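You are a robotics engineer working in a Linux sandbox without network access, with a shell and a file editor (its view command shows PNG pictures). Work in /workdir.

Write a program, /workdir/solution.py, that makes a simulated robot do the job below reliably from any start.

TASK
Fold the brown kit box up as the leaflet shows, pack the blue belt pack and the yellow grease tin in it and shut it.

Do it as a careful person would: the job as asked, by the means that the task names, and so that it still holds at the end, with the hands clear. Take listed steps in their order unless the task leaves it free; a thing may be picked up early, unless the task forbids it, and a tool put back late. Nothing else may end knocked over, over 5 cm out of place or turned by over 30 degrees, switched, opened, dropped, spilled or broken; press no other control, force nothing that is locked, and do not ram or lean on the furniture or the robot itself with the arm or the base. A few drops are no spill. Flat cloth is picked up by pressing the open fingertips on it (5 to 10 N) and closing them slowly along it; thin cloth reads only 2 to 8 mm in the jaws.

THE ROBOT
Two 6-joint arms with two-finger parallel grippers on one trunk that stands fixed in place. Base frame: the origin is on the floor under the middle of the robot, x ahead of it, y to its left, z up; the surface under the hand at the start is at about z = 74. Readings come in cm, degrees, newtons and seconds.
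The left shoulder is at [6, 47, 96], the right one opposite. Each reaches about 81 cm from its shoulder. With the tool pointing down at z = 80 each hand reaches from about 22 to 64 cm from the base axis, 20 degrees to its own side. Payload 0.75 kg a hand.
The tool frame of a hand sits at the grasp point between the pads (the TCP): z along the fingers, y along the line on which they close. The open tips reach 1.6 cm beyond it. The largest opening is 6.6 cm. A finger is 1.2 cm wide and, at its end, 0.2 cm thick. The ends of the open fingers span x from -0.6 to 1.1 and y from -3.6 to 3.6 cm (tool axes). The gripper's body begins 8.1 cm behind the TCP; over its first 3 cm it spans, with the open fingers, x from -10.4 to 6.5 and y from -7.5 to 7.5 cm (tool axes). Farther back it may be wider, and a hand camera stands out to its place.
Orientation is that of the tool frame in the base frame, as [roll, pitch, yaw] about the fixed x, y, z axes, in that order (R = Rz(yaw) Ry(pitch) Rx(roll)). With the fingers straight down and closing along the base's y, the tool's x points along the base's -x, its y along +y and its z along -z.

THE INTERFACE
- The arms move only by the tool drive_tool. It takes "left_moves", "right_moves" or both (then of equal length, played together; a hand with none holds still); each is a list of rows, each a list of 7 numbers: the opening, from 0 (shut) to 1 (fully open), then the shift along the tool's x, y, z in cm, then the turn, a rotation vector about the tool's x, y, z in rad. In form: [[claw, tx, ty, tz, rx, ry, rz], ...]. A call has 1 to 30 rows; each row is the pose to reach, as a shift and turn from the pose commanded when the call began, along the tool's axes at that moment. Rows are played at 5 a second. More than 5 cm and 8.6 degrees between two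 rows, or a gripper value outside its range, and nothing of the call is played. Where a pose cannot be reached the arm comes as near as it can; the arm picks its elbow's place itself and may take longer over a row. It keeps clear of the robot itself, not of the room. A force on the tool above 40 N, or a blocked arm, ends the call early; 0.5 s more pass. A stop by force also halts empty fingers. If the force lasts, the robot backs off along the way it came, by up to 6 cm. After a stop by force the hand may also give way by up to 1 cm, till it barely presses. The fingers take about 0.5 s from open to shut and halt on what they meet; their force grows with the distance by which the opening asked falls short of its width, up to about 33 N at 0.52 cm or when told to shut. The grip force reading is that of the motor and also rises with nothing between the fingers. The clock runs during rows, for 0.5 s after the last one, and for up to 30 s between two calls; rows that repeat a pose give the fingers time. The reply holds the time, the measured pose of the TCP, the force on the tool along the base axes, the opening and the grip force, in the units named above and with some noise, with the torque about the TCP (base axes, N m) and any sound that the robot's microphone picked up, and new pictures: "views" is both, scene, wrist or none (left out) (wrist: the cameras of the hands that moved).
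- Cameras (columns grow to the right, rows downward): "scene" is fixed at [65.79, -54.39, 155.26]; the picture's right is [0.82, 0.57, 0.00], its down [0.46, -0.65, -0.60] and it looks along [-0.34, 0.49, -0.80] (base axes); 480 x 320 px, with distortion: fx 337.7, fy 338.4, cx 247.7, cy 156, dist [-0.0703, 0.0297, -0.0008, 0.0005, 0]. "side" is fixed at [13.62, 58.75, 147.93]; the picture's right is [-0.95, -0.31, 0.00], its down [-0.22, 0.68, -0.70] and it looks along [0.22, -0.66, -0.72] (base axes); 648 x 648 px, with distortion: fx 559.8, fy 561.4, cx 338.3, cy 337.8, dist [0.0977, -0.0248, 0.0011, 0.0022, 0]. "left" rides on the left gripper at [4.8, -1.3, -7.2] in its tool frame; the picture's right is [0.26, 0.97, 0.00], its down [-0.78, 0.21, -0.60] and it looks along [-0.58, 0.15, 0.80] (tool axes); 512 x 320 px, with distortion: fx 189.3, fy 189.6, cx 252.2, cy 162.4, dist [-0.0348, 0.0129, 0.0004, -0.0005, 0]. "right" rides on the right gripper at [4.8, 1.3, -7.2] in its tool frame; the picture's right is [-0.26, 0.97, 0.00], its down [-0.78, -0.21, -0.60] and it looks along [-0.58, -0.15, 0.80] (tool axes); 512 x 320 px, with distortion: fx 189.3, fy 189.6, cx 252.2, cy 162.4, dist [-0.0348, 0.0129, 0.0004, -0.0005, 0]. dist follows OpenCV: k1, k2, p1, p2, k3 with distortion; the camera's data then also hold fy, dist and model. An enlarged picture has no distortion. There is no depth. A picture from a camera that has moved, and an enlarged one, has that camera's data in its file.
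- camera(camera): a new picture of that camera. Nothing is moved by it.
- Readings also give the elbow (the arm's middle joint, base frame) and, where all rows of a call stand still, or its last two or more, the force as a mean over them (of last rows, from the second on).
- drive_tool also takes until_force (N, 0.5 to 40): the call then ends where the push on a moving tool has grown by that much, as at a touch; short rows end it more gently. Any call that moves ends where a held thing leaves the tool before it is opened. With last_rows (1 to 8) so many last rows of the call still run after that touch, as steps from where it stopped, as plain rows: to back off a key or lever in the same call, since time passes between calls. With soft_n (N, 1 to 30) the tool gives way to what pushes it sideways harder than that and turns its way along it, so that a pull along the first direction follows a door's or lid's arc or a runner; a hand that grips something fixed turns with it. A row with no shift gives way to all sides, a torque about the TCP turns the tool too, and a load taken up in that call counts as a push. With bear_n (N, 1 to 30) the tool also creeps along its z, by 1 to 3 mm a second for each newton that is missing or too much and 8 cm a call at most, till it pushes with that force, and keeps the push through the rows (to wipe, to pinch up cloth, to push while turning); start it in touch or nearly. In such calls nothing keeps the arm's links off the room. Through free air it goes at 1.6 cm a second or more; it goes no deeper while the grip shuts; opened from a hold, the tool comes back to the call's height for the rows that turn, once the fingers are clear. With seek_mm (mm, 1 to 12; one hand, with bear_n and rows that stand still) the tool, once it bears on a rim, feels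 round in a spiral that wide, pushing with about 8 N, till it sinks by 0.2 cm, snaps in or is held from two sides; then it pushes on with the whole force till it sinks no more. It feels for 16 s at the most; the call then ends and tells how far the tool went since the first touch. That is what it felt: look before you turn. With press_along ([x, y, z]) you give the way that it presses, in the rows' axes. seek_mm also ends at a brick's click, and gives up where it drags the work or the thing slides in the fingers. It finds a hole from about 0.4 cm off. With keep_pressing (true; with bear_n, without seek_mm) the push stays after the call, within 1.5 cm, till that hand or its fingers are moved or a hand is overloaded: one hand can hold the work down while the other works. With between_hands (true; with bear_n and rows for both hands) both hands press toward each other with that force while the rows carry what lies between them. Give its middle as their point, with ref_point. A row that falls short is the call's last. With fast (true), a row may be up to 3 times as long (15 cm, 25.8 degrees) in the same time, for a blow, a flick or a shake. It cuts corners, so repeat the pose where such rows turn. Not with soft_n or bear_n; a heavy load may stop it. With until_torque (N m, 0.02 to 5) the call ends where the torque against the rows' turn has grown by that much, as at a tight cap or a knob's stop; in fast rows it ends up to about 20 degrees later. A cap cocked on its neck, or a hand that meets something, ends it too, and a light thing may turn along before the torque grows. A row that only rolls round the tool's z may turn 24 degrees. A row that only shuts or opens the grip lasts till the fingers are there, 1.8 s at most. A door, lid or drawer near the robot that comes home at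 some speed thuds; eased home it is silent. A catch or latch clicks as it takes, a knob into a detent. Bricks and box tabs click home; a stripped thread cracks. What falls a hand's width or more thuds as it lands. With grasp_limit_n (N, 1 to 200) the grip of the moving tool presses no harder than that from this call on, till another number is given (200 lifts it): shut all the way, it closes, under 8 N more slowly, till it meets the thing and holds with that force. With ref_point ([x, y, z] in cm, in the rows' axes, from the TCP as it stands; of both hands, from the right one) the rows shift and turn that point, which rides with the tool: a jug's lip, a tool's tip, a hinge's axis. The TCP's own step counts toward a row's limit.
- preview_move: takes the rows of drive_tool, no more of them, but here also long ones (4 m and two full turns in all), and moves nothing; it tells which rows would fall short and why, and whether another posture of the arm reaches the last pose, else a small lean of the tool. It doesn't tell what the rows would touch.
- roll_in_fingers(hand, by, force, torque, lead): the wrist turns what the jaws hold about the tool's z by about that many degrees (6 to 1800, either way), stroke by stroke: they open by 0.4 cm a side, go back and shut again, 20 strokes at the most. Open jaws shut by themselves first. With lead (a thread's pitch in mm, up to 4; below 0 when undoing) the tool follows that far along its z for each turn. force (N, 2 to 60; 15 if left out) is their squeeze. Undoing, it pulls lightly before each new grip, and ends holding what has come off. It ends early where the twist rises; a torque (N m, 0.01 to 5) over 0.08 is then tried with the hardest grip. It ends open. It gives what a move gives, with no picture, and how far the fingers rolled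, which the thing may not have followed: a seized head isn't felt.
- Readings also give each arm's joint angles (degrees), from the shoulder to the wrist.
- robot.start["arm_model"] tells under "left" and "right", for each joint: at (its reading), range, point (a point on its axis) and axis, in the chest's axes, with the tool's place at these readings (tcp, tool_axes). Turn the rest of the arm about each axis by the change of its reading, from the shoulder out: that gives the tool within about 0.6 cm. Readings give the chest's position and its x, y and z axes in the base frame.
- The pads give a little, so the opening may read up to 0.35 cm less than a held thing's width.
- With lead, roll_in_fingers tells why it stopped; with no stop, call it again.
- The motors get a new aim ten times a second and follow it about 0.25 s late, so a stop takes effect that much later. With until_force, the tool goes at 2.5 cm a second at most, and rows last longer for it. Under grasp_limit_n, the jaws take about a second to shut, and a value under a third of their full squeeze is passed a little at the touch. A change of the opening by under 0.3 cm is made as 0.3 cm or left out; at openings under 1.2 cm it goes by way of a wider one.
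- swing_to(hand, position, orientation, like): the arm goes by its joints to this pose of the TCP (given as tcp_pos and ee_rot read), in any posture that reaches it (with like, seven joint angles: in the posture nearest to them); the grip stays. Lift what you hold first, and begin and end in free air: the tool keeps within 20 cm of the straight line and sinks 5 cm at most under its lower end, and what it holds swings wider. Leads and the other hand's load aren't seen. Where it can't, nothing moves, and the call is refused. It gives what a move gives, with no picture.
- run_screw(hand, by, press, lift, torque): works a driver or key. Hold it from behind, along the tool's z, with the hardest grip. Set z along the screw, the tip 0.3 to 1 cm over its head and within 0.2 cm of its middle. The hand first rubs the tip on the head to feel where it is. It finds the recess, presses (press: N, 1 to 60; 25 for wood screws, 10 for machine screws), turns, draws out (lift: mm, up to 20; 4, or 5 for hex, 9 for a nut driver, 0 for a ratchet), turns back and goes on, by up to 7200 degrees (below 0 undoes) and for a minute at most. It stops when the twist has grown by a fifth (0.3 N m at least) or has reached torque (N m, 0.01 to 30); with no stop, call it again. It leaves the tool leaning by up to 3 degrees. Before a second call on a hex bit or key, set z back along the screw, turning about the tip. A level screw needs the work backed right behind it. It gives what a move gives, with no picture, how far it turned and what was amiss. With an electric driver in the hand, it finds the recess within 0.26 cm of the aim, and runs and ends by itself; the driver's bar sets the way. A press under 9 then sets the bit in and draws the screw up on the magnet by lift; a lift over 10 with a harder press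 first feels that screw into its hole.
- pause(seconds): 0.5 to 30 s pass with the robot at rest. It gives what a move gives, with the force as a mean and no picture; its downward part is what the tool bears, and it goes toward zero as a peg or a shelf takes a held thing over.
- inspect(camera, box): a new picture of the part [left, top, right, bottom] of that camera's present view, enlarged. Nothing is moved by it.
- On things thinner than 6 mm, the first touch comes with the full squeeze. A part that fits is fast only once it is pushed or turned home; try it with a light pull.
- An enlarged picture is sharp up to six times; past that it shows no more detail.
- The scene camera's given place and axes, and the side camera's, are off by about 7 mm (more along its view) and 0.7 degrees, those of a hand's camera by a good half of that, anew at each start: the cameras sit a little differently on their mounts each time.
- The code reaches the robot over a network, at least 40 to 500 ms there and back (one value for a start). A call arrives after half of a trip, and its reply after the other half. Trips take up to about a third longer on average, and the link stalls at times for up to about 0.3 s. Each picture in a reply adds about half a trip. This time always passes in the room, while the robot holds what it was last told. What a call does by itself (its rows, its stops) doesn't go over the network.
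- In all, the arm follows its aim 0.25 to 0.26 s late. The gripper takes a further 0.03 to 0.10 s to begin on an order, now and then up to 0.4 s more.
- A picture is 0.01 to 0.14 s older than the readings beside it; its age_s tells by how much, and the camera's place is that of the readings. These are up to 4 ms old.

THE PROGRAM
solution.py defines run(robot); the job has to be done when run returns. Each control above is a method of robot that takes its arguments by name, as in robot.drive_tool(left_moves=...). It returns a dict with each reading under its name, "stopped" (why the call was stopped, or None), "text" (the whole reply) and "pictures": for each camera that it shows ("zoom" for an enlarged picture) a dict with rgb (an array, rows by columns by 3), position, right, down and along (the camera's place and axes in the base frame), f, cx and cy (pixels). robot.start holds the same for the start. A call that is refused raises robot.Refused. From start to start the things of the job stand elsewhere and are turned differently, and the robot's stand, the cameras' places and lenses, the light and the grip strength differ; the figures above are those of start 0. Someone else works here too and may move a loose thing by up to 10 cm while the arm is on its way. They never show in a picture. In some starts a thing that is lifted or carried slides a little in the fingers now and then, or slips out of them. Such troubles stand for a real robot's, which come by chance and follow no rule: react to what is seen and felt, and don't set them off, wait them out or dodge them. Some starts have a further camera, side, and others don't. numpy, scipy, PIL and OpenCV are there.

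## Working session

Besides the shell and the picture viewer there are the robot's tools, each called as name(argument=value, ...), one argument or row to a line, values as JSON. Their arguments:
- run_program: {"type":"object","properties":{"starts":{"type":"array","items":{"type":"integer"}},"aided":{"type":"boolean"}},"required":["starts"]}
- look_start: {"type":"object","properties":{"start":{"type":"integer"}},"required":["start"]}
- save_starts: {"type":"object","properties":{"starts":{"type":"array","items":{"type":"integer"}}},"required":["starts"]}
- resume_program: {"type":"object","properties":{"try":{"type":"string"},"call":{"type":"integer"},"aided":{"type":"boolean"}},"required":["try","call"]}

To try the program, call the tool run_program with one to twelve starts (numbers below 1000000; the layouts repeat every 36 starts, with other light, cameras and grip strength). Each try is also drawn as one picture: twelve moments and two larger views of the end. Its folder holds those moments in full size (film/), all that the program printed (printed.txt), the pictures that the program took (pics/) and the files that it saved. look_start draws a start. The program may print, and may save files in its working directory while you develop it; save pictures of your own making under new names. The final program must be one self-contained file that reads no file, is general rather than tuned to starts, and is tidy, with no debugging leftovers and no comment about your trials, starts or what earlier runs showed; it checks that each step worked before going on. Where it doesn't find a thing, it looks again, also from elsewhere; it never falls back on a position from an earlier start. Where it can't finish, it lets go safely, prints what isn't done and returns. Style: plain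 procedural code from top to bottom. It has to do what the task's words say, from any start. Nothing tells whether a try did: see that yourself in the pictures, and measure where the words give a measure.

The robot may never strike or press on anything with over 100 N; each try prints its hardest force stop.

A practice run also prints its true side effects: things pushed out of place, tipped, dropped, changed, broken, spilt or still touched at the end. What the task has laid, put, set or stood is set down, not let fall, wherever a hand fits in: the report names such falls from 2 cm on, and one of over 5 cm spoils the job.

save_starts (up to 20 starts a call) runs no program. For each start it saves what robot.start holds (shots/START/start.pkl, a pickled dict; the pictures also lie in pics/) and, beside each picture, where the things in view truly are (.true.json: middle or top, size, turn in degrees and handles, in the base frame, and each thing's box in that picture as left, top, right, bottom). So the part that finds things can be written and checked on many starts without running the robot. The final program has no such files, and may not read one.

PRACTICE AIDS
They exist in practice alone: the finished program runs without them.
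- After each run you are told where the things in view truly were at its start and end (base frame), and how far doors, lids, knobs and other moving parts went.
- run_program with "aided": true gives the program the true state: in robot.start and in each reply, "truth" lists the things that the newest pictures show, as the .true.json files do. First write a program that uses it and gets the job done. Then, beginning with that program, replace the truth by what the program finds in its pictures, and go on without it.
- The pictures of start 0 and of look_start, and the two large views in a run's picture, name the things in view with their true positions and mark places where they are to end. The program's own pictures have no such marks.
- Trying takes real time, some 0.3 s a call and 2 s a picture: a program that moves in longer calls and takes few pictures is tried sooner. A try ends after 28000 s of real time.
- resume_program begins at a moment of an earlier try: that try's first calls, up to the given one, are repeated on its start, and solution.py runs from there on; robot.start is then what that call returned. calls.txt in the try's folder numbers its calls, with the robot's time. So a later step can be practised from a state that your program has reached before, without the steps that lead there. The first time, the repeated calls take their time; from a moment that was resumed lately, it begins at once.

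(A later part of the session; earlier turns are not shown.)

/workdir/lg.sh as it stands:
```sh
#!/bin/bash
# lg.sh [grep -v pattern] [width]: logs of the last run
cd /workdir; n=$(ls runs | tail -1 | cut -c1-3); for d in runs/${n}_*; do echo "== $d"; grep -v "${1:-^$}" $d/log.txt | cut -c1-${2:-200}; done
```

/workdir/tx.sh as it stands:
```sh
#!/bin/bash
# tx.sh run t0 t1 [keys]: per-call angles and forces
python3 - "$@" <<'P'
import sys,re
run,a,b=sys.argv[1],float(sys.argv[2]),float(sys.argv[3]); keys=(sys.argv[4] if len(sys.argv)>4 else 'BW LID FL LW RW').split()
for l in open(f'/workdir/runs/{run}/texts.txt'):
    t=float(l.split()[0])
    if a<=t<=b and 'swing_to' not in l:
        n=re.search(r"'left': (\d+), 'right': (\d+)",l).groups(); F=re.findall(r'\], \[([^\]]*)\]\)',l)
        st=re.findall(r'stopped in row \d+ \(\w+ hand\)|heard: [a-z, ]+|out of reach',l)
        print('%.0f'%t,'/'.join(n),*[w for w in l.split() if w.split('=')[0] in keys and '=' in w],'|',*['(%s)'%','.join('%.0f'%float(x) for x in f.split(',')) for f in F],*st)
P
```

run_program(
  starts=[36,39,58,37],
  aided=true,
)

```text
start 36: the program ran to its end; ended at 1268 s after 413 calls; force stops 0; side effects: none; picture: runs/083_start36/film.png
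truly, at the start (base frame, cm): brown kit box middle [44.4, 8.2, 74.1], turned 176.0 degrees; blue belt pack middle [38.4, -34.8, 75.0], turned -54.0 degrees; brown kit box inside top [44.4, 8.1, 74.3], turned 176.0 degrees; yellow grease tin middle [24.2, -13.7, 75.0], turned -62.0 degrees; brown kit box right side middle [32.6, 9.1, 74.1], turned to -0.0 degrees (shut 90.0, open 0.0); brown kit box right back ear middle [31.9, -1.2, 74.1], turned to 0.0 degrees (shut 90.0, open 0.0); brown kit box back wall middle [43.7, -2.1, 74.1], turned to -0.0 degrees (shut 90.0, open 0.0); brown kit box right front ear middle [33.4, 19.3, 74.1], turned to -0.0 degrees (shut 90.0, open 0.0); brown kit box front wall middle [45.1, 18.5, 74.1], turned to -0.0 degrees (shut 90.0, open 0.0); brown kit box right lid wing middle [32.3, -11.4, 74.1], turned to 0.0 degrees (shut 90.0, open 0.0); brown kit box wall top middle [45.3, 21.5, 74.1], turned to -0.0 degrees (shut 90.0, open 0.0); brown kit box lid middle [43.0, -11.8, 74.1], turned to 0.0 degrees (shut 90.0, open 0.0); brown kit box left side middle [56.2, 7.4, 74.1], turned to -0.0 degrees (shut 90.0, open 0.0); brown kit box inner wall middle [45.6, 24.4, 74.1], turned to -0.0 degrees (shut 90.0, open 0.0); brown kit box left back ear middle [55.5, -2.8, 74.1], turned to 0.0 degrees (shut 90.0, open 0.0); brown kit box lid flap middle [42.3, -21.2, 74.1], turned to 0.0 degrees (shut 90.0, open 0.0)
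truly, at the end (base frame, cm): brown kit box middle [44.3, -23.2, 74.6], turned 138.0 degrees; blue belt pack middle [45.4, -48.3, 75.0], turned 25.0 degrees; brown kit box inside top [44.2, -23.4, 74.7], turned 138.0 degrees; yellow grease tin middle [31.0, -41.1, 75.0], turned -95.0 degrees; brown kit box lid middle [30.9, -38.2, 76.2], turned to 1.4 degrees (shut 90.0, open 0.0); brown kit box lid flap middle [24.8, -45.2, 77.1], turned to 0.0 degrees (shut 90.0, open 0.0); brown kit box right lid wing middle [22.7, -31.3, 76.2], turned to 1.2 degrees (shut 90.0, open 0.0); brown kit box right back ear middle [35.0, -24.3, 77.6], turned to 93.8 degrees (shut 90.0, open 0.0); brown kit box back wall middle [37.4, -30.9, 75.2], turned to 1.4 degrees (shut 90.0, open 0.0); brown kit box left lid wing middle [38.7, -45.6, 76.2], turned to 1.0 degrees (shut 90.0, open 0.0); brown kit box left back ear middle [44.1, -32.6, 77.6], turned to 91.1 degrees (shut 90.0, open 0.0); brown kit box right side middle [37.6, -17.1, 77.2], turned to 90.9 degrees (shut 90.0, open 0.0); brown kit box left side middle [51.2, -29.2, 77.2], turned to 91.2 degrees (shut 90.0, open 0.0); brown kit box wall top middle [49.3, -17.5, 79.4], turned to 94.0 degrees (shut 90.0, open 0.0); brown kit box inner wall middle [49.0, -17.9, 76.8], turned to 85.2 degrees (shut 90.0, open 0.0); brown kit box right front ear middle [44.6, -13.5, 76.8], turned to 89.6 degrees (shut 90.0, open 0.0)
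truly, parts that move: brown kit box right side turns from 90 (shut) to 0 (open) degrees: -0 at the start, -0 to 161.2 on the way, 90.9 at the end; brown kit box right back ear turns from 90 (shut) to 0 (open) degrees: 0 at the start, -78.8 to 172 on the way, 93.8 at the end; brown kit box back wall turns from 90 (shut) to 0 (open) degrees: -0 at the start, -0.8 to 1.4 on the way, 1.4 at the end; brown kit box right front ear turns from 90 (shut) to 0 (open) degrees: -0 at the start, -78.9 to 172 on the way, 89.6 at the end; brown kit box front wall turns from 90 (shut) to 0 (open) degrees: -0 at the start, -0 to 90.6 on the way, 89.5 at the end; brown kit box right lid wing turns from 90 (shut) to 0 (open) degrees: 0 at the start, 0 to 1.2 on the way, 1.2 at the end; brown kit box wall top turns from 90 (shut) to 0 (open) degrees: -0 at the start, -0.1 to 97.8 on the way, 94 at the end; brown kit box lid turns from 90 (shut) to 0 (open) degrees: 0 at the start, -0.3 to 1.4 on the way, 1.4 at the end
Trying again, since the box can't be made out
Trying again, since the box can't be made out
Trying again, since the box can't be made out
Trying again, since the box can't be made out

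start 39: the program ran to its end; ended at 1174 s after 461 calls; force stops 0; side effects: none; picture: runs/083_start39/film.png
truly, at the start (base frame, cm): brown kit box middle [39.1, 1.7, 74.1], turned 22.0 degrees; blue belt pack middle [39.9, -28.1, 75.0], turned -62.0 degrees; brown kit box inside top [39.0, 1.9, 74.3], turned 22.0 degrees; yellow grease tin middle [59.2, -22.9, 75.0], turned 170.0 degrees; brown kit box inner wall middle [45.2, -13.3, 74.1], turned to -0.0 degrees (shut 90.0, open 0.0); brown kit box left front ear middle [32.0, -12.2, 74.1], turned to -0.0 degrees (shut 90.0, open 0.0); brown kit box wall top middle [44.1, -10.6, 74.1], turned to -0.0 degrees (shut 90.0, open 0.0); brown kit box front wall middle [43.0, -7.8, 74.1], turned to -0.0 degrees (shut 90.0, open 0.0); brown kit box left back ear middle [24.3, 6.8, 74.1], turned to 0.0 degrees (shut 90.0, open 0.0); brown kit box back wall middle [35.2, 11.3, 74.1], turned to -0.0 degrees (shut 90.0, open 0.0); brown kit box left side middle [28.1, -2.7, 74.1], turned to 0.0 degrees (shut 90.0, open 0.0); brown kit box left lid wing middle [21.4, 16.6, 74.1], turned to 0.0 degrees (shut 90.0, open 0.0); brown kit box lid middle [31.5, 20.4, 74.1], turned to -0.0 degrees (shut 90.0, open 0.0); brown kit box right front ear middle [53.9, -3.3, 74.1], turned to -0.0 degrees (shut 90.0, open 0.0); brown kit box right back ear middle [46.1, 15.7, 74.1], turned to 0.0 degrees (shut 90.0, open 0.0); brown kit box right side middle [50.0, 6.2, 74.1], turned to -0.0 degrees (shut 90.0, open 0.0)
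truly, at the end (base frame, cm): brown kit box middle [41.6, -8.0, 74.1], turned -166.0 degrees; blue belt pack middle [38.9, -8.9, 75.3], turned -86.0 degrees; brown kit box inside top [41.7, -8.1, 74.3], turned -166.0 degrees; yellow grease tin middle [44.6, -7.5, 75.3], turned 169.0 degrees; brown kit box right back ear middle [37.4, -16.5, 76.7], turned to 90.0 degrees (shut 90.0, open 0.0); brown kit box right lid wing middle [33.2, -10.0, 78.4], turned to 89.3 degrees (shut 90.0, open 0.0); brown kit box lid middle [41.8, -8.5, 80.4], turned to 82.9 degrees (shut 90.0, open 0.0); brown kit box back wall middle [43.4, -15.4, 76.8], turned to 89.6 degrees (shut 90.0, open 0.0); brown kit box right side middle [32.8, -10.1, 76.8], turned to 91.4 degrees (shut 90.0, open 0.0); brown kit box left back ear middle [49.3, -13.6, 76.7], turned to 90.0 degrees (shut 90.0, open 0.0); brown kit box wall top middle [39.9, -0.8, 79.5], turned to 79.5 degrees (shut 90.0, open 0.0); brown kit box right front ear middle [33.9, -2.3, 76.7], turned to 89.6 degrees (shut 90.0, open 0.0); brown kit box lid flap middle [39.7, 0.2, 80.2], turned to 38.3 degrees (shut 90.0, open 0.0); brown kit box inner wall middle [40.0, -1.2, 77.0], turned to 99.6 degrees (shut 90.0, open 0.0); brown kit box left lid wing middle [50.1, -5.9, 78.4], turned to 89.4 degrees (shut 90.0, open 0.0); brown kit box front wall middle [39.8, -0.5, 76.8], turned to 89.6 degrees (shut 90.0, open 0.0)
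truly, parts that move: brown kit box inner wall turns from 90 (shut) to 0 (open) degrees: -0 at the start, -0 to 135.4 on the way, 99.6 at the end; brown kit box left front ear turns from 90 (shut) to 0 (open) degrees: -0 at the start, -78.9 to 172 on the way, 89.6 at the end; brown kit box wall top turns from 90 (shut) to 0 (open) degrees: -0 at the start, -0 to 81.6 on the way, 79.5 at the end; brown kit box front wall turns from 90 (shut) to 0 (open) degrees: -0 at the start, -0.2 to 90.5 on the way, 89.6 at the end; brown kit box left back ear turns from 90 (shut) to 0 (open) degrees: 0 at the start, -78.9 to 172 on the way, 90 at the end; brown kit box back wall turns from 90 (shut) to 0 (open) degrees: -0 at the start, -0.8 to 90.5 on the way, 89.6 at the end; brown kit box left side turns from 90 (shut) to 0 (open) degrees: 0 at the start, 0 to 161.6 on the way, 91.4 at the end; brown kit box left lid wing turns from 90 (shut) to 0 (open) degrees: 0 at the start, 0 to 172 on the way, 89.4 at the end
Trying again, since there is no room to work on the belt pack

start 58: the program ran to its end; ended at 1111 s after 432 calls; force stops 0; side effects: none; picture: runs/083_start58/film.png
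truly, at the start (base frame, cm): brown kit box middle [32.1, 0.4, 74.1], turned -10.0 degrees; blue belt pack middle [28.0, -29.4, 75.0], turned 70.0 degrees; brown kit box inside top [32.2, 0.6, 74.3], turned -10.0 degrees; yellow grease tin middle [52.3, -18.4, 75.0], turned 13.0 degrees; brown kit box back wall middle [34.0, 10.6, 74.1], turned to -0.0 degrees (shut 90.0, open 0.0); brown kit box left back ear middle [22.3, 12.6, 74.1], turned to 0.0 degrees (shut 90.0, open 0.0); brown kit box left side middle [20.5, 2.5, 74.1], turned to 0.0 degrees (shut 90.0, open 0.0); brown kit box lid middle [35.7, 20.2, 74.1], turned to 0.0 degrees (shut 90.0, open 0.0); brown kit box left lid wing middle [25.2, 22.4, 74.1], turned to 0.0 degrees (shut 90.0, open 0.0); brown kit box front wall middle [30.3, -9.7, 74.1], turned to -0.0 degrees (shut 90.0, open 0.0); brown kit box left front ear middle [18.7, -7.6, 74.1], turned to -0.0 degrees (shut 90.0, open 0.0); brown kit box inner wall middle [29.2, -15.6, 74.1], turned to -0.0 degrees (shut 90.0, open 0.0); brown kit box right back ear middle [45.6, 8.4, 74.1], turned to 0.0 degrees (shut 90.0, open 0.0); brown kit box right side middle [43.8, -1.7, 74.1], turned to 0.0 degrees (shut 90.0, open 0.0); brown kit box wall top middle [29.8, -12.7, 74.1], turned to -0.0 degrees (shut 90.0, open 0.0); brown kit box right front ear middle [41.9, -11.8, 74.1], turned to -0.0 degrees (shut 90.0, open 0.0)
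truly, at the end (base frame, cm): brown kit box middle [32.3, 12.3, 74.1], turned -19.0 degrees; blue belt pack middle [29.2, 15.0, 75.3], turned 72.0 degrees; brown kit box inside top [32.4, 12.5, 74.3], turned -19.0 degrees; yellow grease tin middle [35.8, 11.2, 75.3], turned -8.0 degrees; brown kit box left back ear middle [28.8, 21.3, 76.8], turned to 89.5 degrees (shut 90.0, open 0.0); brown kit box back wall middle [34.8, 19.7, 76.8], turned to 87.6 degrees (shut 90.0, open 0.0); brown kit box left lid wing middle [24.1, 15.6, 77.4], turned to 88.0 degrees (shut 90.0, open 0.0); brown kit box lid middle [32.5, 13.0, 79.4], turned to 92.8 degrees (shut 90.0, open 0.0); brown kit box left side middle [23.6, 15.3, 76.8], turned to 89.7 degrees (shut 90.0, open 0.0); brown kit box right back ear middle [40.6, 17.3, 76.8], turned to 89.5 degrees (shut 90.0, open 0.0); brown kit box right lid wing middle [40.7, 9.9, 77.4], turned to 88.5 degrees (shut 90.0, open 0.0); brown kit box wall top middle [29.9, 5.4, 79.5], turned to 89.6 degrees (shut 90.0, open 0.0); brown kit box left front ear middle [24.0, 7.4, 76.8], turned to 89.6 degrees (shut 90.0, open 0.0); brown kit box right side middle [41.0, 9.4, 76.8], turned to 89.9 degrees (shut 90.0, open 0.0); brown kit box lid flap middle [30.2, 6.2, 77.1], turned to 87.0 degrees (shut 90.0, open 0.0); brown kit box inner wall middle [30.0, 5.8, 76.8], turned to 89.7 degrees (shut 90.0, open 0.0)
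truly, parts that move: brown kit box back wall turns from 90 (shut) to 0 (open) degrees: -0 at the start, -0.5 to 90.5 on the way, 87.6 at the end; brown kit box left back ear turns from 90 (shut) to 0 (open) degrees: 0 at the start, -73.2 to 172 on the way, 89.5 at the end; brown kit box left side turns from 90 (shut) to 0 (open) degrees: 0 at the start, 0 to 159.4 on the way, 89.7 at the end; brown kit box lid turns from 90 (shut) to 0 (open) degrees: 0 at the start, -0.3 to 92.8 on the way, 92.8 at the end; brown kit box left lid wing turns from 90 (shut) to 0 (open) degrees: 0 at the start, 0 to 172 on the way, 88 at the end; brown kit box front wall turns from 90 (shut) to 0 (open) degrees: -0 at the start, -0 to 90.5 on the way, 89.5 at the end; brown kit box left front ear turns from 90 (shut) to 0 (open) degrees: -0 at the start, -65 to 172 on the way, 89.6 at the end; brown kit box inner wall turns from 90 (shut) to 0 (open) degrees: -0 at the start, -0 to 109.8 on the way, 89.7 at the end
The box is folded, packed and shut.

start 37: the program ran to its end; ended at 1198 s after 450 calls; force stops 0; side effects: none; picture: runs/083_start37/film.png
truly, at the start (base frame, cm): brown kit box middle [39.8, 12.0, 74.1], turned 7.0 degrees; blue belt pack middle [23.9, -25.6, 75.0], turned 13.0 degrees; brown kit box inside top [39.8, 12.2, 74.3], turned 7.0 degrees; yellow grease tin middle [43.2, -13.0, 75.0], turned -49.0 degrees; brown kit box back wall middle [38.6, 22.3, 74.1], turned to -0.0 degrees (shut 90.0, open 0.0); brown kit box inner wall middle [41.6, -4.2, 74.1], turned to -0.0 degrees (shut 90.0, open 0.0); brown kit box left side middle [28.0, 10.6, 74.1], turned to -0.0 degrees (shut 90.0, open 0.0); brown kit box left back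 ear middle [26.9, 20.8, 74.1], turned to 0.0 degrees (shut 90.0, open 0.0); brown kit box wall top middle [41.3, -1.2, 74.1], turned to -0.0 degrees (shut 90.0, open 0.0); brown kit box right side middle [51.5, 13.4, 74.1], turned to -0.0 degrees (shut 90.0, open 0.0); brown kit box right back ear middle [50.3, 23.5, 74.1], turned to 0.0 degrees (shut 90.0, open 0.0); brown kit box front wall middle [41.0, 1.7, 74.1], turned to -0.0 degrees (shut 90.0, open 0.0); brown kit box lid middle [37.5, 32.0, 74.1], turned to 0.0 degrees (shut 90.0, open 0.0); brown kit box left front ear middle [29.2, 0.5, 74.1], turned to -0.0 degrees (shut 90.0, open 0.0); brown kit box left lid wing middle [26.8, 31.1, 74.1], turned to 0.0 degrees (shut 90.0, open 0.0); brown kit box right lid wing middle [48.1, 33.5, 74.1], turned to 0.0 degrees (shut 90.0, open 0.0)
truly, at the end (base frame, cm): brown kit box middle [39.1, 6.9, 74.1], turned -18.0 degrees; blue belt pack middle [35.6, 8.2, 75.3], turned -108.0 degrees; brown kit box inside top [39.2, 7.0, 74.3], turned -18.0 degrees; yellow grease tin middle [42.6, 6.2, 75.3], turned -11.0 degrees; brown kit box left back ear middle [35.5, 15.8, 76.8], turned to 89.8 degrees (shut 90.0, open 0.0); brown kit box back wall middle [41.6, 14.2, 76.8], turned to 88.2 degrees (shut 90.0, open 0.0); brown kit box left lid wing middle [30.9, 10.0, 77.3], turned to 88.0 degrees (shut 90.0, open 0.0); brown kit box left side middle [30.4, 9.7, 76.8], turned to 89.4 degrees (shut 90.0, open 0.0); brown kit box lid middle [39.4, 7.5, 79.3], turned to 92.8 degrees (shut 90.0, open 0.0); brown kit box right back ear middle [47.4, 11.8, 76.8], turned to 89.8 degrees (shut 90.0, open 0.0); brown kit box left front ear middle [30.9, 1.9, 76.8], turned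 to 89.6 degrees (shut 90.0, open 0.0); brown kit box wall top middle [36.8, -0.1, 79.5], turned to 89.7 degrees (shut 90.0, open 0.0); brown kit box right lid wing middle [47.5, 4.5, 77.3], turned to 89.7 degrees (shut 90.0, open 0.0); brown kit box lid flap middle [37.1, 0.6, 77.0], turned to 87.1 degrees (shut 90.0, open 0.0); brown kit box inner wall middle [36.9, 0.2, 76.8], turned to 89.5 degrees (shut 90.0, open 0.0); brown kit box front wall middle [36.7, -0.4, 76.8], turned to 89.5 degrees (shut 90.0, open 0.0)
truly, parts that move: brown kit box back wall turns from 90 (shut) to 0 (open) degrees: -0 at the start, -0.9 to 90.5 on the way, 88.2 at the end; brown kit box inner wall turns from 90 (shut) to 0 (open) degrees: -0 at the start, -0.6 to 126.8 on the way, 89.5 at the end; brown kit box left side turns from 90 (shut) to 0 (open) degrees: -0 at the start, -0 to 161 on the way, 89.4 at the end; brown kit box left back ear turns from 90 (shut) to 0 (open) degrees: 0 at the start, -77.7 to 172 on the way, 89.8 at the end; brown kit box wall top turns from 90 (shut) to 0 (open) degrees: -0 at the start, -0.7 to 90.7 on the way, 89.7 at the end; brown kit box right side turns from 90 (shut) to 0 (open) degrees: -0 at the start, -0 to 160.9 on the way, 89.4 at the end; brown kit box right back ear turns from 90 (shut) to 0 (open) degrees: 0 at the start, -77.5 to 172 on the way, 89.8 at the end; brown kit box front wall turns from 90 (shut) to 0 (open) degrees: -0 at the start, -0.1 to 90.5 on the way, 89.5 at the end
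The box is folded, packed and shut.
```

```bash
cd /workdir; cat v/s3.txt | cut -c1-20; grep FAIL v/s3.txt; ./lg.sh '^ *[0-9]* *\(prise [5-9]\|leaflet\|PLAN\|SLIDE\|seen\)' 130
```

```text
 3 ok   max2.2  57s 
 4 ok   max2.2  61s 
 8 ok   max2.7  45s 
12 FAIL max2.6  41s 
14 ok   max2.6  88s 
15 ok   max3.7  98s 
16 ok   max2.5  82s 
20 ok   max2.3  78s 
21 ok   max2.3  80s 
23 ok   max2.7  95s 
24 ok   max2.2  66s 
25 ok   max2.5  87s 
26 ok   max2.3  74s 
29 ok   max2.2 115s 
30 ok   max2.5  81s 
31 ok   max2.6  64s 
33 FAIL max3.2  63s 
12 FAIL max2.6  41s (34,7,-30) s-L:2.1 s+R:2.0 e-+L:1.0 e+-R:1.9 e++L:2.0 T(39,3,-9) e--R:0.9 topR:-0.3 T(42,-1,-7) frontR:2.1 T(42,-9,16) w+L:1.4 flapL:1.7 T(44,-10,20) w-R:2.6 !!there is no room to work on the belt pack
33 FAIL max3.2  63s (44,14,6) D(40,3,36) D(40,2,39) s+L:1.2 s-R:2.5 e++L:0.7 e--R:1.2 T(38,1,-26) e-+L:0.7 e+-R:1.3 topR:0.3 frontR:1.8 T(43,-9,15) w+L:1.4 flapL:1.7 T(46,-9,5) w-R:3.2 INbR:1.6 !!there is no room to work on the grease tin
== runs/083_start36
  175   drag (37,7,196) e(-1.6,1.1,5.3)
  203   drag (37,7,196) e(-0.4,0.7,2.3)
  261 DONE s- LS=90/91 LF=-34/-35 LB=-34/-35 (37,7,197) e(0.1,0.9,0.5)
  302   tow (41,8,186) e(-0.2,1.1,0.5)
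  361 DONE s+ RS=95/96 RF=-44/-45 RB=-44/-45 (41,8,186) e(-0.1,1.0,0.5)
  402 DONE e++ RS=86/88 RB=95/90 (41,8,185) e(-0.0,0.7,1.5)
  459 DONE e+- RF=93/90 LB=-34/-39 (41,8,186) e(-0.0,0.9,1.3)
  513 DONE e-- LS=84/86 LF=92/90 (41,8,186) e(0.1,0.8,1.4)
  592 CARRY belt pack r 0.1 True [ 48. -38.   0.] [([46.9, -39.1, 75.0], -1.0, 0), ([24.2, -13.7, 75.0], -62.0, 0)]
  611 CARRY grease tin r 0.3 False [ 24.39 -13.    28.86] [([46.9, -39.1, 75.0], -1.0, 0), ([24.4, -7.3, 75.0], -63.0, 0)]
  641 CARRY grease tin r 0.3 True [ 32. -40. 135.] [([46.9, -39.1, 75.0], -1.0, 0), ([31.3, -40.8, 75.0], -94.0, 0)]
  660   tow (32,1,164) e(-0.2,0.4,-0.1)
  692 FAILED e-+ LS=81/81 RS=90/88 LB=-28/-30 (33,2,165) e(-0.1,1.0,0.8)
  732 DONE e-+ LS=84/85 LF=92/94 LB=92/90 (32,2,164) e(-0.2,1.0,1.4)
  787 DONE top FW=36/34 WT=47/25 IW=1/25 (33,2,164) e(0.0,0.4,1.0)
  819   tow (42,1,191) e(0.1,0.6,0.4)
  909 DONE front LS=91/90 LF=90/90 RF=90/90 FW=90/90 WT=94/90 IW=85/90 (42,2,192) e(0.0,1.0,0.5)
  947   tow (42,2,192) e(-2.2,24.7,54.5)
  950   read_box failed 50 left None share 0.17 45 None
  956   read_box failed 51 left None share 0.11 10 None
  967   read_box failed 52 left None share 0.62 42 None
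  973   read_box failed 53 left None share 0.19 30 None
  977   read_box failed 54 right None share 0.03 6 None
  988   read_box failed 55 left None share 0.24 27 None
  995   read_box failed 56 left None share 0.12 19 None
  999   read_box failed 57 right None share 0.03 6 None
 1005   read_box failed 58 right None share 0.09 13 None
 1015 PRINT Trying again, since the box can't be made out
 1020   read_box failed 59 left w+ share 0.02 4 [60.    1.75]
 1026   read_box failed 60 left w+ share 0.12 25 [60.   14.37]
 1036   read_box failed 61 left w+ share 0.13 18 [20.   13.77]
 1042   read_box failed 62 left w+ share 0.15 27 [64.   10.76]
 1053   read_box failed 63 left w+ share 0.00 0 [36.   11.19]
 1064   read_box failed 64 left w+ share 0.28 19 [0. 0.]
 1071   read_box failed 65 left w+ share 0.28 32 [76.    7.98]
 1082   read_box failed 66 left w+ share 0.02 1 [0. 0.]
 1094   read_box failed 67 left w+ share 0.38 58 [44.   35.72]
 1099 PRINT Trying again, since the box can't be made out
 1104   read_box failed 68 left w+ share 0.13 21 [20.   14.12]
 1110   read_box failed 69 left w+ share 0.28 34 [56.   24.01]
 1120   read_box failed 70 left w+ share 0.05 9 [56.    1.69]
 1126   read_box failed 71 left w+ share 0.09 11 [64.   10.22]
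 1138   read_box failed 72 left w+ share 0.01 1 [40.    8.99]
 1149   read_box failed 73 left w+ share 0.07 6 [0.   0.45]
 1155   read_box failed 74 left w+ share 0.10 18 [64.   11.23]
 1167   read_box failed 75 left w+ share 0.01 1 [40.    9.62]
 1178   read_box failed 76 left w+ share 0.18 30 [64.    2.16]
 1184 PRINT Trying again, since the box can't be made out
 1188   read_box failed 77 left w+ share 0.18 20 [20.   13.82]
 1194   read_box failed 78 left w+ share 0.10 16 [68.    7.03]
 1204   read_box failed 79 left w+ share 0.18 21 [20.   16.03]
 1211   read_box failed 80 left w+ share 0.09 14 [68.    7.86]
 1222   read_box failed 81 left w+ share 0.01 1 [32.   11.06]
 1233   read_box failed 82 left w+ share 0.03 5 [52.    3.09]
 1240   read_box failed 83 left w+ share 0.09 15 [60.   14.66]
 1251   read_box failed 84 left w+ share 0.02 1 [0. 0.]
 1262   read_box failed 85 left w+ share 0.16 28 [0.   3.45]
 1268 PRINT Trying again, since the box can't be made out
 1268 END LS=91 RS=91 LF=90 RF=90 LB=91 RB=94 FW=90 WT=94 IW=85 BW=1 LID=1 LW=1 RW=1 [([45.4, -48.3, 75.0], 25.0, 0), ([31.0, -41.
== runs/083_start37
  150   drag (32,7,20) e(-2.0,-1.7,2.5)
  177   drag (32,7,20) e(-0.5,0.2,1.5)
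  236 DONE s+ RS=92/94 RF=-40/-40 RB=-39/-41 (32,7,21) e(-0.4,0.1,-0.2)
  270   tow (35,10,31) e(-0.4,0.1,1.1)
  316 DONE s- LS=88/90 RS=89/91 LF=-39/-39 LB=-39/-40 (36,9,31) e(-0.3,0.3,0.2)
  351 DONE e-- LS=83/80 LF=92/90 (36,9,31) e(-0.4,0.1,0.2)
  401 DONE e++ LS=80/81 RS=83/91 LB=-34/-40 RB=91/90 (36,9,32) e(-0.4,0.2,0.8)
  432   tow (38,10,-3) e(-0.5,0.3,0.1)
  489 DONE e-+ LS=85/86 RS=83/83 LB=94/90 (38,10,-2) e(-0.4,0.1,0.0)
  531 CARRY grease tin r 0.0 True [ 46. -40.  90.] [([23.9, -25.6, 75.0], 13.0, 0), ([45.9, -40.2, 75.0], -78.0, 0)]
  549   tow (32,1,-17) e(-0.5,-0.1,0.2)
  602 DONE e+- LS=89/89 RS=84/87 RF=91/90 (32,1,-16) e(-0.2,0.2,0.7)
  633 FAILED top WT=-1/-31 IW=-1/29 (32,1,-16) e(-0.1,0.2,-0.1)
  672   read_box failed 40 right front share 0.59 88 [48.   15.   15.   20.92]
  678 DONE top FW=40/41 WT=6/20 IW=37/20 (32,1,-16) e(-0.2,0.2,-0.2)
  711   tow (40,-2,1) e(-0.3,0.5,0.2)
  794 DONE front RS=89/90 LF=90/90 FW=90/90 WT=90/90 IW=89/90 (40,-2,2) e(-0.3,0.3,0.1)
  824   tow (43,-7,13) e(-0.2,0.0,0.3)
  866 DONE w+ RW=90/91 (43,-6,15) e(-0.3,0.1,-0.0)
  914 DONE flap FL=69/68 (43,-6,15) e(-0.3,0.2,0.7)
  948   tow (43,-13,9) e(-0.2,0.2,0.6)
  988   prise 38
 1000 DONE w- LW=88/105 (44,-13,9) e(-0.1,0.3,0.8)
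 1034 CARRY belt pack r 1.4 True [ 40.13 -13.07  98.77] [([39.9, -13.6, 75.3], -82.0, 0), ([45.9, -40.2, 75.0], -78.0, 0)]
 1042 DONE belt pack LW=88/87 (43,-13,9) e(-0.3,0.3,0.7)
 1068 CARRY grease tin r 0.3 True [ 46.91 -12.08  98.69] [([39.9, -13.6, 75.3], -82.0, 0), ([47.0, -12.1, 75.3], 16.0, 0)]
 1075 DONE grease tin  (44,-13,9) e(-0.2,0.4,0.6)
 1097   tow (39,8,-16) e(-0.5,0.3,0.9)
 1144   lift LS=89 RS=89 LF=90 RF=90 LB=93 RB=90 FW=89 WT=90 IW=90 LW=88 RW=90 FL=67 | LS=90 RS=90 LF=90 RF=90 LB=90 RB=93 FW=90 W
 1195 DONE lid LB=90/90 BW=88/87 LID=93/90 LW=88/132 RW=90/83 FL=87/90 (39,7,-18) e(-0.4,0.0,-0.2)
 1195 PRINT The box is folded, packed and shut.
 1198 END LS=89 RS=89 LF=90 RF=90 LB=90 RB=90 FW=90 WT=90 IW=90 BW=88 LID=93 LW=88 RW=90 FL=87 [([35.6, 8.2, 75.3], -108.0, 0), ([
== runs/083_start39
  169 DONE s- LS=94/94 LF=-44/-42 LB=-44/-44 (39,2,22) e(0.0,0.0,-0.2)
  229 DONE s+ RS=91/92 RF=-37/-40 RB=-37/-38 (39,3,24) e(-0.1,0.5,-0.1)
  285 DONE e-- LS=86/87 LF=91/90 RF=-36/-36 (39,2,23) e(-0.3,0.2,0.3)
  341 DONE e++ RS=84/85 RB=91/90 (39,2,23) e(0.0,0.4,0.6)
  396 DONE e-+ LB=91/90 (40,2,23) e(-0.1,0.5,0.0)
  424   tow (34,3,-29) e(0.0,0.5,-0.2)
  472 DONE e+- LS=90/90 RF=91/90 (34,2,-28) e(-0.1,0.0,0.2)
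  508 DONE top FW=41/42 WT=4/20 IW=39/20 (34,2,-28) e(-0.1,-0.0,0.2)
  570 DONE front RS=89/90 FW=90/90 WT=81/90 IW=98/90 (33,2,-25) e(-0.1,-0.0,0.5)
  608   tow (48,-8,48) e(-0.1,0.2,0.4)
  639   prise 11
  647   prise 11
  655   prise 11
  658 FAILED w+  (49,-8,48) e(-0.2,0.4,0.1)
  672   prise 11
  681   prise 20
  703 DONE w+ RW=89/91 (49,-7,49) e(-0.0,0.5,0.4)
  732 DONE flap FL=67/68 (49,-7,48) e(-0.1,0.4,0.7)
  775   tow (49,4,105) e(-0.5,-0.0,1.1)
  817 DONE w- LW=89/101 (50,4,106) e(0.3,0.3,2.1)
  844   tow (35,-6,144) e(-2.0,-2.1,-8.7)
  865   tow (35,-6,144) e(-1.6,-1.3,-9.7)
  894 CARRY belt pack r 1.2 True [ 32.95  -3.8  244.39] [([32.3, -4.5, 75.3], -123.0, 0), ([59.2, -22.9, 75.0], 170.0, 0)]
  903 FAILED belt pack  (36,-4,157) e(-0.1,0.3,0.9)
  920   tow (36,-8,161) e(0.2,0.1,0.6)
  925 PRINT Trying again, since there is no room to work on the belt pack
  967 CARRY grease tin r 0.6 True [ 38.88  -9.71 250.05] [([32.5, -8.6, 75.3], -120.0, 0), ([38.3, -9.6, 75.3], 135.0, 0)]
  974 DONE grease tin RW=89/84 (36,-8,160) e(-0.0,0.2,-0.1)
  994   tow (40,-5,191) e(-0.1,0.5,1.4)
 1046   lift LS=90 RS=90 LF=90 RF=90 LB=90 RB=90 FW=90 WT=80 IW=99 LW=89 RW=89 FL=58 | LS=90 RS=90 LF=90 RF=90 LB=90 RB=91 FW=90 W
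 1100   read_box failed 62 left lid share 0.94 210 [54.   36.    2.48]
 1105 FAILED lid BW=50/50 LID=40/39 LW=89/91 RW=89/105 (40,-6,191) e(-0.1,0.1,0.1)
 1173 FAILED lid BW=90/91 LID=83/82 LW=89/85 FL=38/64 (42,-8,194) e(-0.0,0.1,-0.2)
 1173 END LS=91 RS=91 LF=90 RF=90 LB=90 RB=90 FW=90 WT=80 IW=100 BW=90 LID=83 LW=89 RW=89 FL=38 [([38.9, -8.9, 75.3], -86.0, 0), (
== runs/083_start58
  164 DONE s+ RS=89/91 RF=-34/-33 RB=-34/-32 (32,0,348) e(0.4,0.1,-0.3)
  195   tow (34,13,387) e(0.1,0.1,-1.0)
  247 DONE s- LS=93/89 LF=-36/-34 LB=-40/-40 (35,13,388) e(0.3,0.0,-0.5)
  288 DONE e-- LS=86/90 LF=92/90 LB=-37/-40 (35,13,387) e(0.4,0.2,-0.6)
  335 DONE e++ RS=83/83 RB=90/90 (35,13,388) e(0.3,-0.1,-0.5)
  368   tow (33,-1,354) e(0.3,-0.2,-0.7)
  417 DONE e+- LS=90/89 RF=91/90 LB=-34/-35 (33,-1,355) e(0.3,0.0,-0.9)
  440   tow (38,-1,363) e(0.1,-0.1,-1.3)
  487 DONE e-+ LS=87/85 LB=90/90 (38,-1,364) e(0.2,-0.1,-0.9)
  539 DONE top FW=35/32 WT=42/29 IW=6/30 (38,-0,364) e(0.2,0.1,-0.7)
  566   tow (39,2,366) e(0.2,0.0,-0.7)
  639 DONE front LS=89/90 RS=90/90 FW=90/90 WT=88/90 IW=91/90 (39,1,367) e(0.2,-0.1,-0.2)
  670   tow (40,-10,372) e(0.1,-0.5,-1.3)
  717 DONE w+ RW=89/90 (40,-10,373) e(0.1,-0.2,-0.2)
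  731   prise 13
  738   prise 0
  744   prise 0
  748 FAILED flap  (38,-11,368) e(0.2,-0.2,0.1)
  782   tow (39,-14,360) e(0.2,-0.4,-1.4)
  824 DONE flap FL=68/68 (38,-14,360) e(0.2,-0.1,-0.1)
  855   tow (36,-17,348) e(-0.1,-0.2,-1.3)
  896 DONE w- LW=88/92 (36,-16,347) e(0.1,-0.1,-0.8)
  933 CARRY belt pack r 1.2 True [ 32.76 -15.   437.2 ] [([32.9, -13.7, 75.3], 79.0, 0), ([52.3, -18.4, 75.0], 13.0, 0)]
  946 DONE belt pack  (36,-16,347) e(0.2,-0.0,-0.6)
  971 CARRY grease tin r 0.3 True [ 39.92 -16.5  437.39] [([32.9, -13.7, 75.3], 79.0, 0), ([39.8, -16.6, 75.3], 0.0, 0)]
  977 DONE grease tin  (36,-16,347) e(0.2,-0.0,-0.5)
 1002   tow (33,13,342) e(0.4,0.2,0.1)
 1061   lift LS=90 RS=90 LF=90 RF=90 LB=90 RB=89 FW=89 WT=90 IW=90 LW=88 RW=89 FL=68 | LS=90 RS=90 LF=90 RF=90 LB=90 RB=90 FW=90 W
 1109 DONE lid BW=88/88 LID=93/90 LW=88/107 RW=88/86 FL=87/90 (33,12,341) e(0.3,-0.1,-0.2)
 1109 PRINT The box is folded, packed and shut.
 1111 END LS=90 RS=90 LF=90 RF=90 LB=90 RB=90 FW=90 WT=90 IW=90 BW=88 LID=93 LW=88 RW=88 FL=87 [([29.2, 15.0, 75.3], 72.0, 0), ([3
```

```bash
cd /workdir; grep -A3 "909 DONE" runs/083_start36/log.txt | cut -c1-150; ./tx.sh 083_start36 900 950 "LS RS W"; awk '$1>905 && $1<950' runs/083_start36/texts.txt | cut -c1-330 | tail -8
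```

```text
  909 DONE front LS=91/90 LF=90/90 RF=90/90 FW=90/90 WT=94/90 IW=85/90 (42,2,192) e(0.0,1.0,0.5)
  909 SLIDE to (46.3,8.2,132)
  947   tow (42,2,192) e(-2.2,24.7,54.5)
  950   read_box failed 50 left None share 0.17 45 None
900 9/0 LS=91 RS=91 W=2.1/0.0 | (0,0,-4) (0,-3,27)
903 0/11 LS=91 RS=91 W=2.1/0.0 | (0,-0,-3) (1,2,-4)
909 21/0 LS=91 RS=91 W=6.5/0.0 | (-1,2,-3) (1,2,-5)
936 0/20 LS=91 RS=91 W=6.5/6.6 | (2,-1,-0) (5,2,1)
938 8/0 LS=91 RS=91 W=4.0/6.6 | (5,-8,-3) (4,4,0)
942 12/0 LS=91 RS=91 W=0.0/6.6 | (-0,1,1) (3,2,0)
945 5/0 LS=91 RS=91 W=4.0/6.6 | (0,-1,1) (3,2,0)
947 5/0 LS=91 RS=91 W=4.0/6.6 | (-0,-1,-4) (2,3,-0)
950 7/0 LS=91 RS=91 W=6.6/6.6 | (4,-7,-1) (2,2,1)
909.2 drive_tool {'left': 21, 'right': 0}  LS=91 RS=91 LF=90 RF=90 LB=92 RB=94 FW=90 WT=94 IW=85 W=6.5/0.0 ([37.0, 40.9, 0.0, 53.0, 7.6, 69.8, -72.9], [-0.8, 1.6, -2.8]) ([74.4, 42.2, 0.0, 83.9, -69.1, 39.7, 27.6], [1.0, 2.3, -4.9])
935.5 drive_tool {'left': 0, 'right': 20}  LS=91 RS=91 LF=90 RF=90 LB=91 RB=94 FW=90 WT=94 IW=85 BW=1 LID=1 LW=1 RW=1 W=6.5/6.6 ([36.9, 40.5, 0.0, 52.5, 7.6, 69.9, -73.0], [2.4, -1.3, -0.4]) ([25.1, -17.1, 0.0, 119.2, -4.7, 79.3, 26.1], [4.6, 2.4, 1.2])
938.2 drive_tool {'left': 8, 'right': 0}  LS=91 RS=91 LF=90 RF=90 LB=91 RB=94 FW=90 WT=94 IW=85 BW=1 LID=1 LW=1 RW=1 W=4.0/6.6 ([59.1, 39.1, 0.0, 76.7, 8.3, 50.2, -22.2], [5.2, -8.3, -2.8]) ([25.1, -17.2, 0.0, 119.3, -4.6, 79.4, 26.1], [3.5, 3.6, 0.5])
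942.2 drive_tool {'left': 12, 'right': 0}  LS=91 RS=91 LF=90 RF=90 LB=91 RB=94 FW=90 WT=94 IW=85 BW=1 LID=1 LW=1 RW=1 W=0.0/6.6 ([59.1, 42.6, 0.0, 77.9, 8.7, 45.4, -23.4], [-0.3, 0.6, 1.2]) ([25.0, -17.2, 0.0, 119.3, -4.6, 79.4, 26.1], [2.7, 2.0, 0.4])
944.7 drive_tool {'left': 5, 'right': 0}  LS=91 RS=91 LF=90 RF=90 LB=91 RB=94 FW=90 WT=94 IW=85 BW=1 LID=1 LW=1 RW=1 W=4.0/6.6 ([59.1, 42.6, 0.0, 77.9, 8.8, 45.4, -23.2], [0.2, -0.6, 1.4]) ([25.0, -17.2, 0.0, 119.4, -4.6, 79.4, 26.1], [3.4, 2.2, 0.0])
946.7 drive_tool {'left': 5, 'right': 0}  LS=91 RS=91 LF=90 RF=90 LB=91 RB=94 FW=90 WT=94 IW=85 BW=1 LID=1 LW=1 RW=1 W=4.0/6.6 ([59.1, 39.3, 0.0, 76.6, 8.3, 50.1, -22.0], [-0.1, -0.6, -4.3]) ([25.0, -17.3, 0.0, 119.4, -4.6, 79.4, 26.0], [2.0, 2.7, -0.4])
949.7 drive_tool {'left': 7, 'right': 0}  LS=91 RS=91 LF=90 RF=90 LB=91 RB=94 FW=90 WT=94 IW=85 BW=1 LID=1 LW=1 RW=1 W=6.6/6.6 ([58.0, 22.3, 0.0, 86.1, 3.6, 68.7, -15.3], [3.8, -6.7, -0.8]) ([25.0, -17.3, 0.0, 119.5, -4.6, 79.4, 26.0], [1.9, 1.9, 1.1])
```

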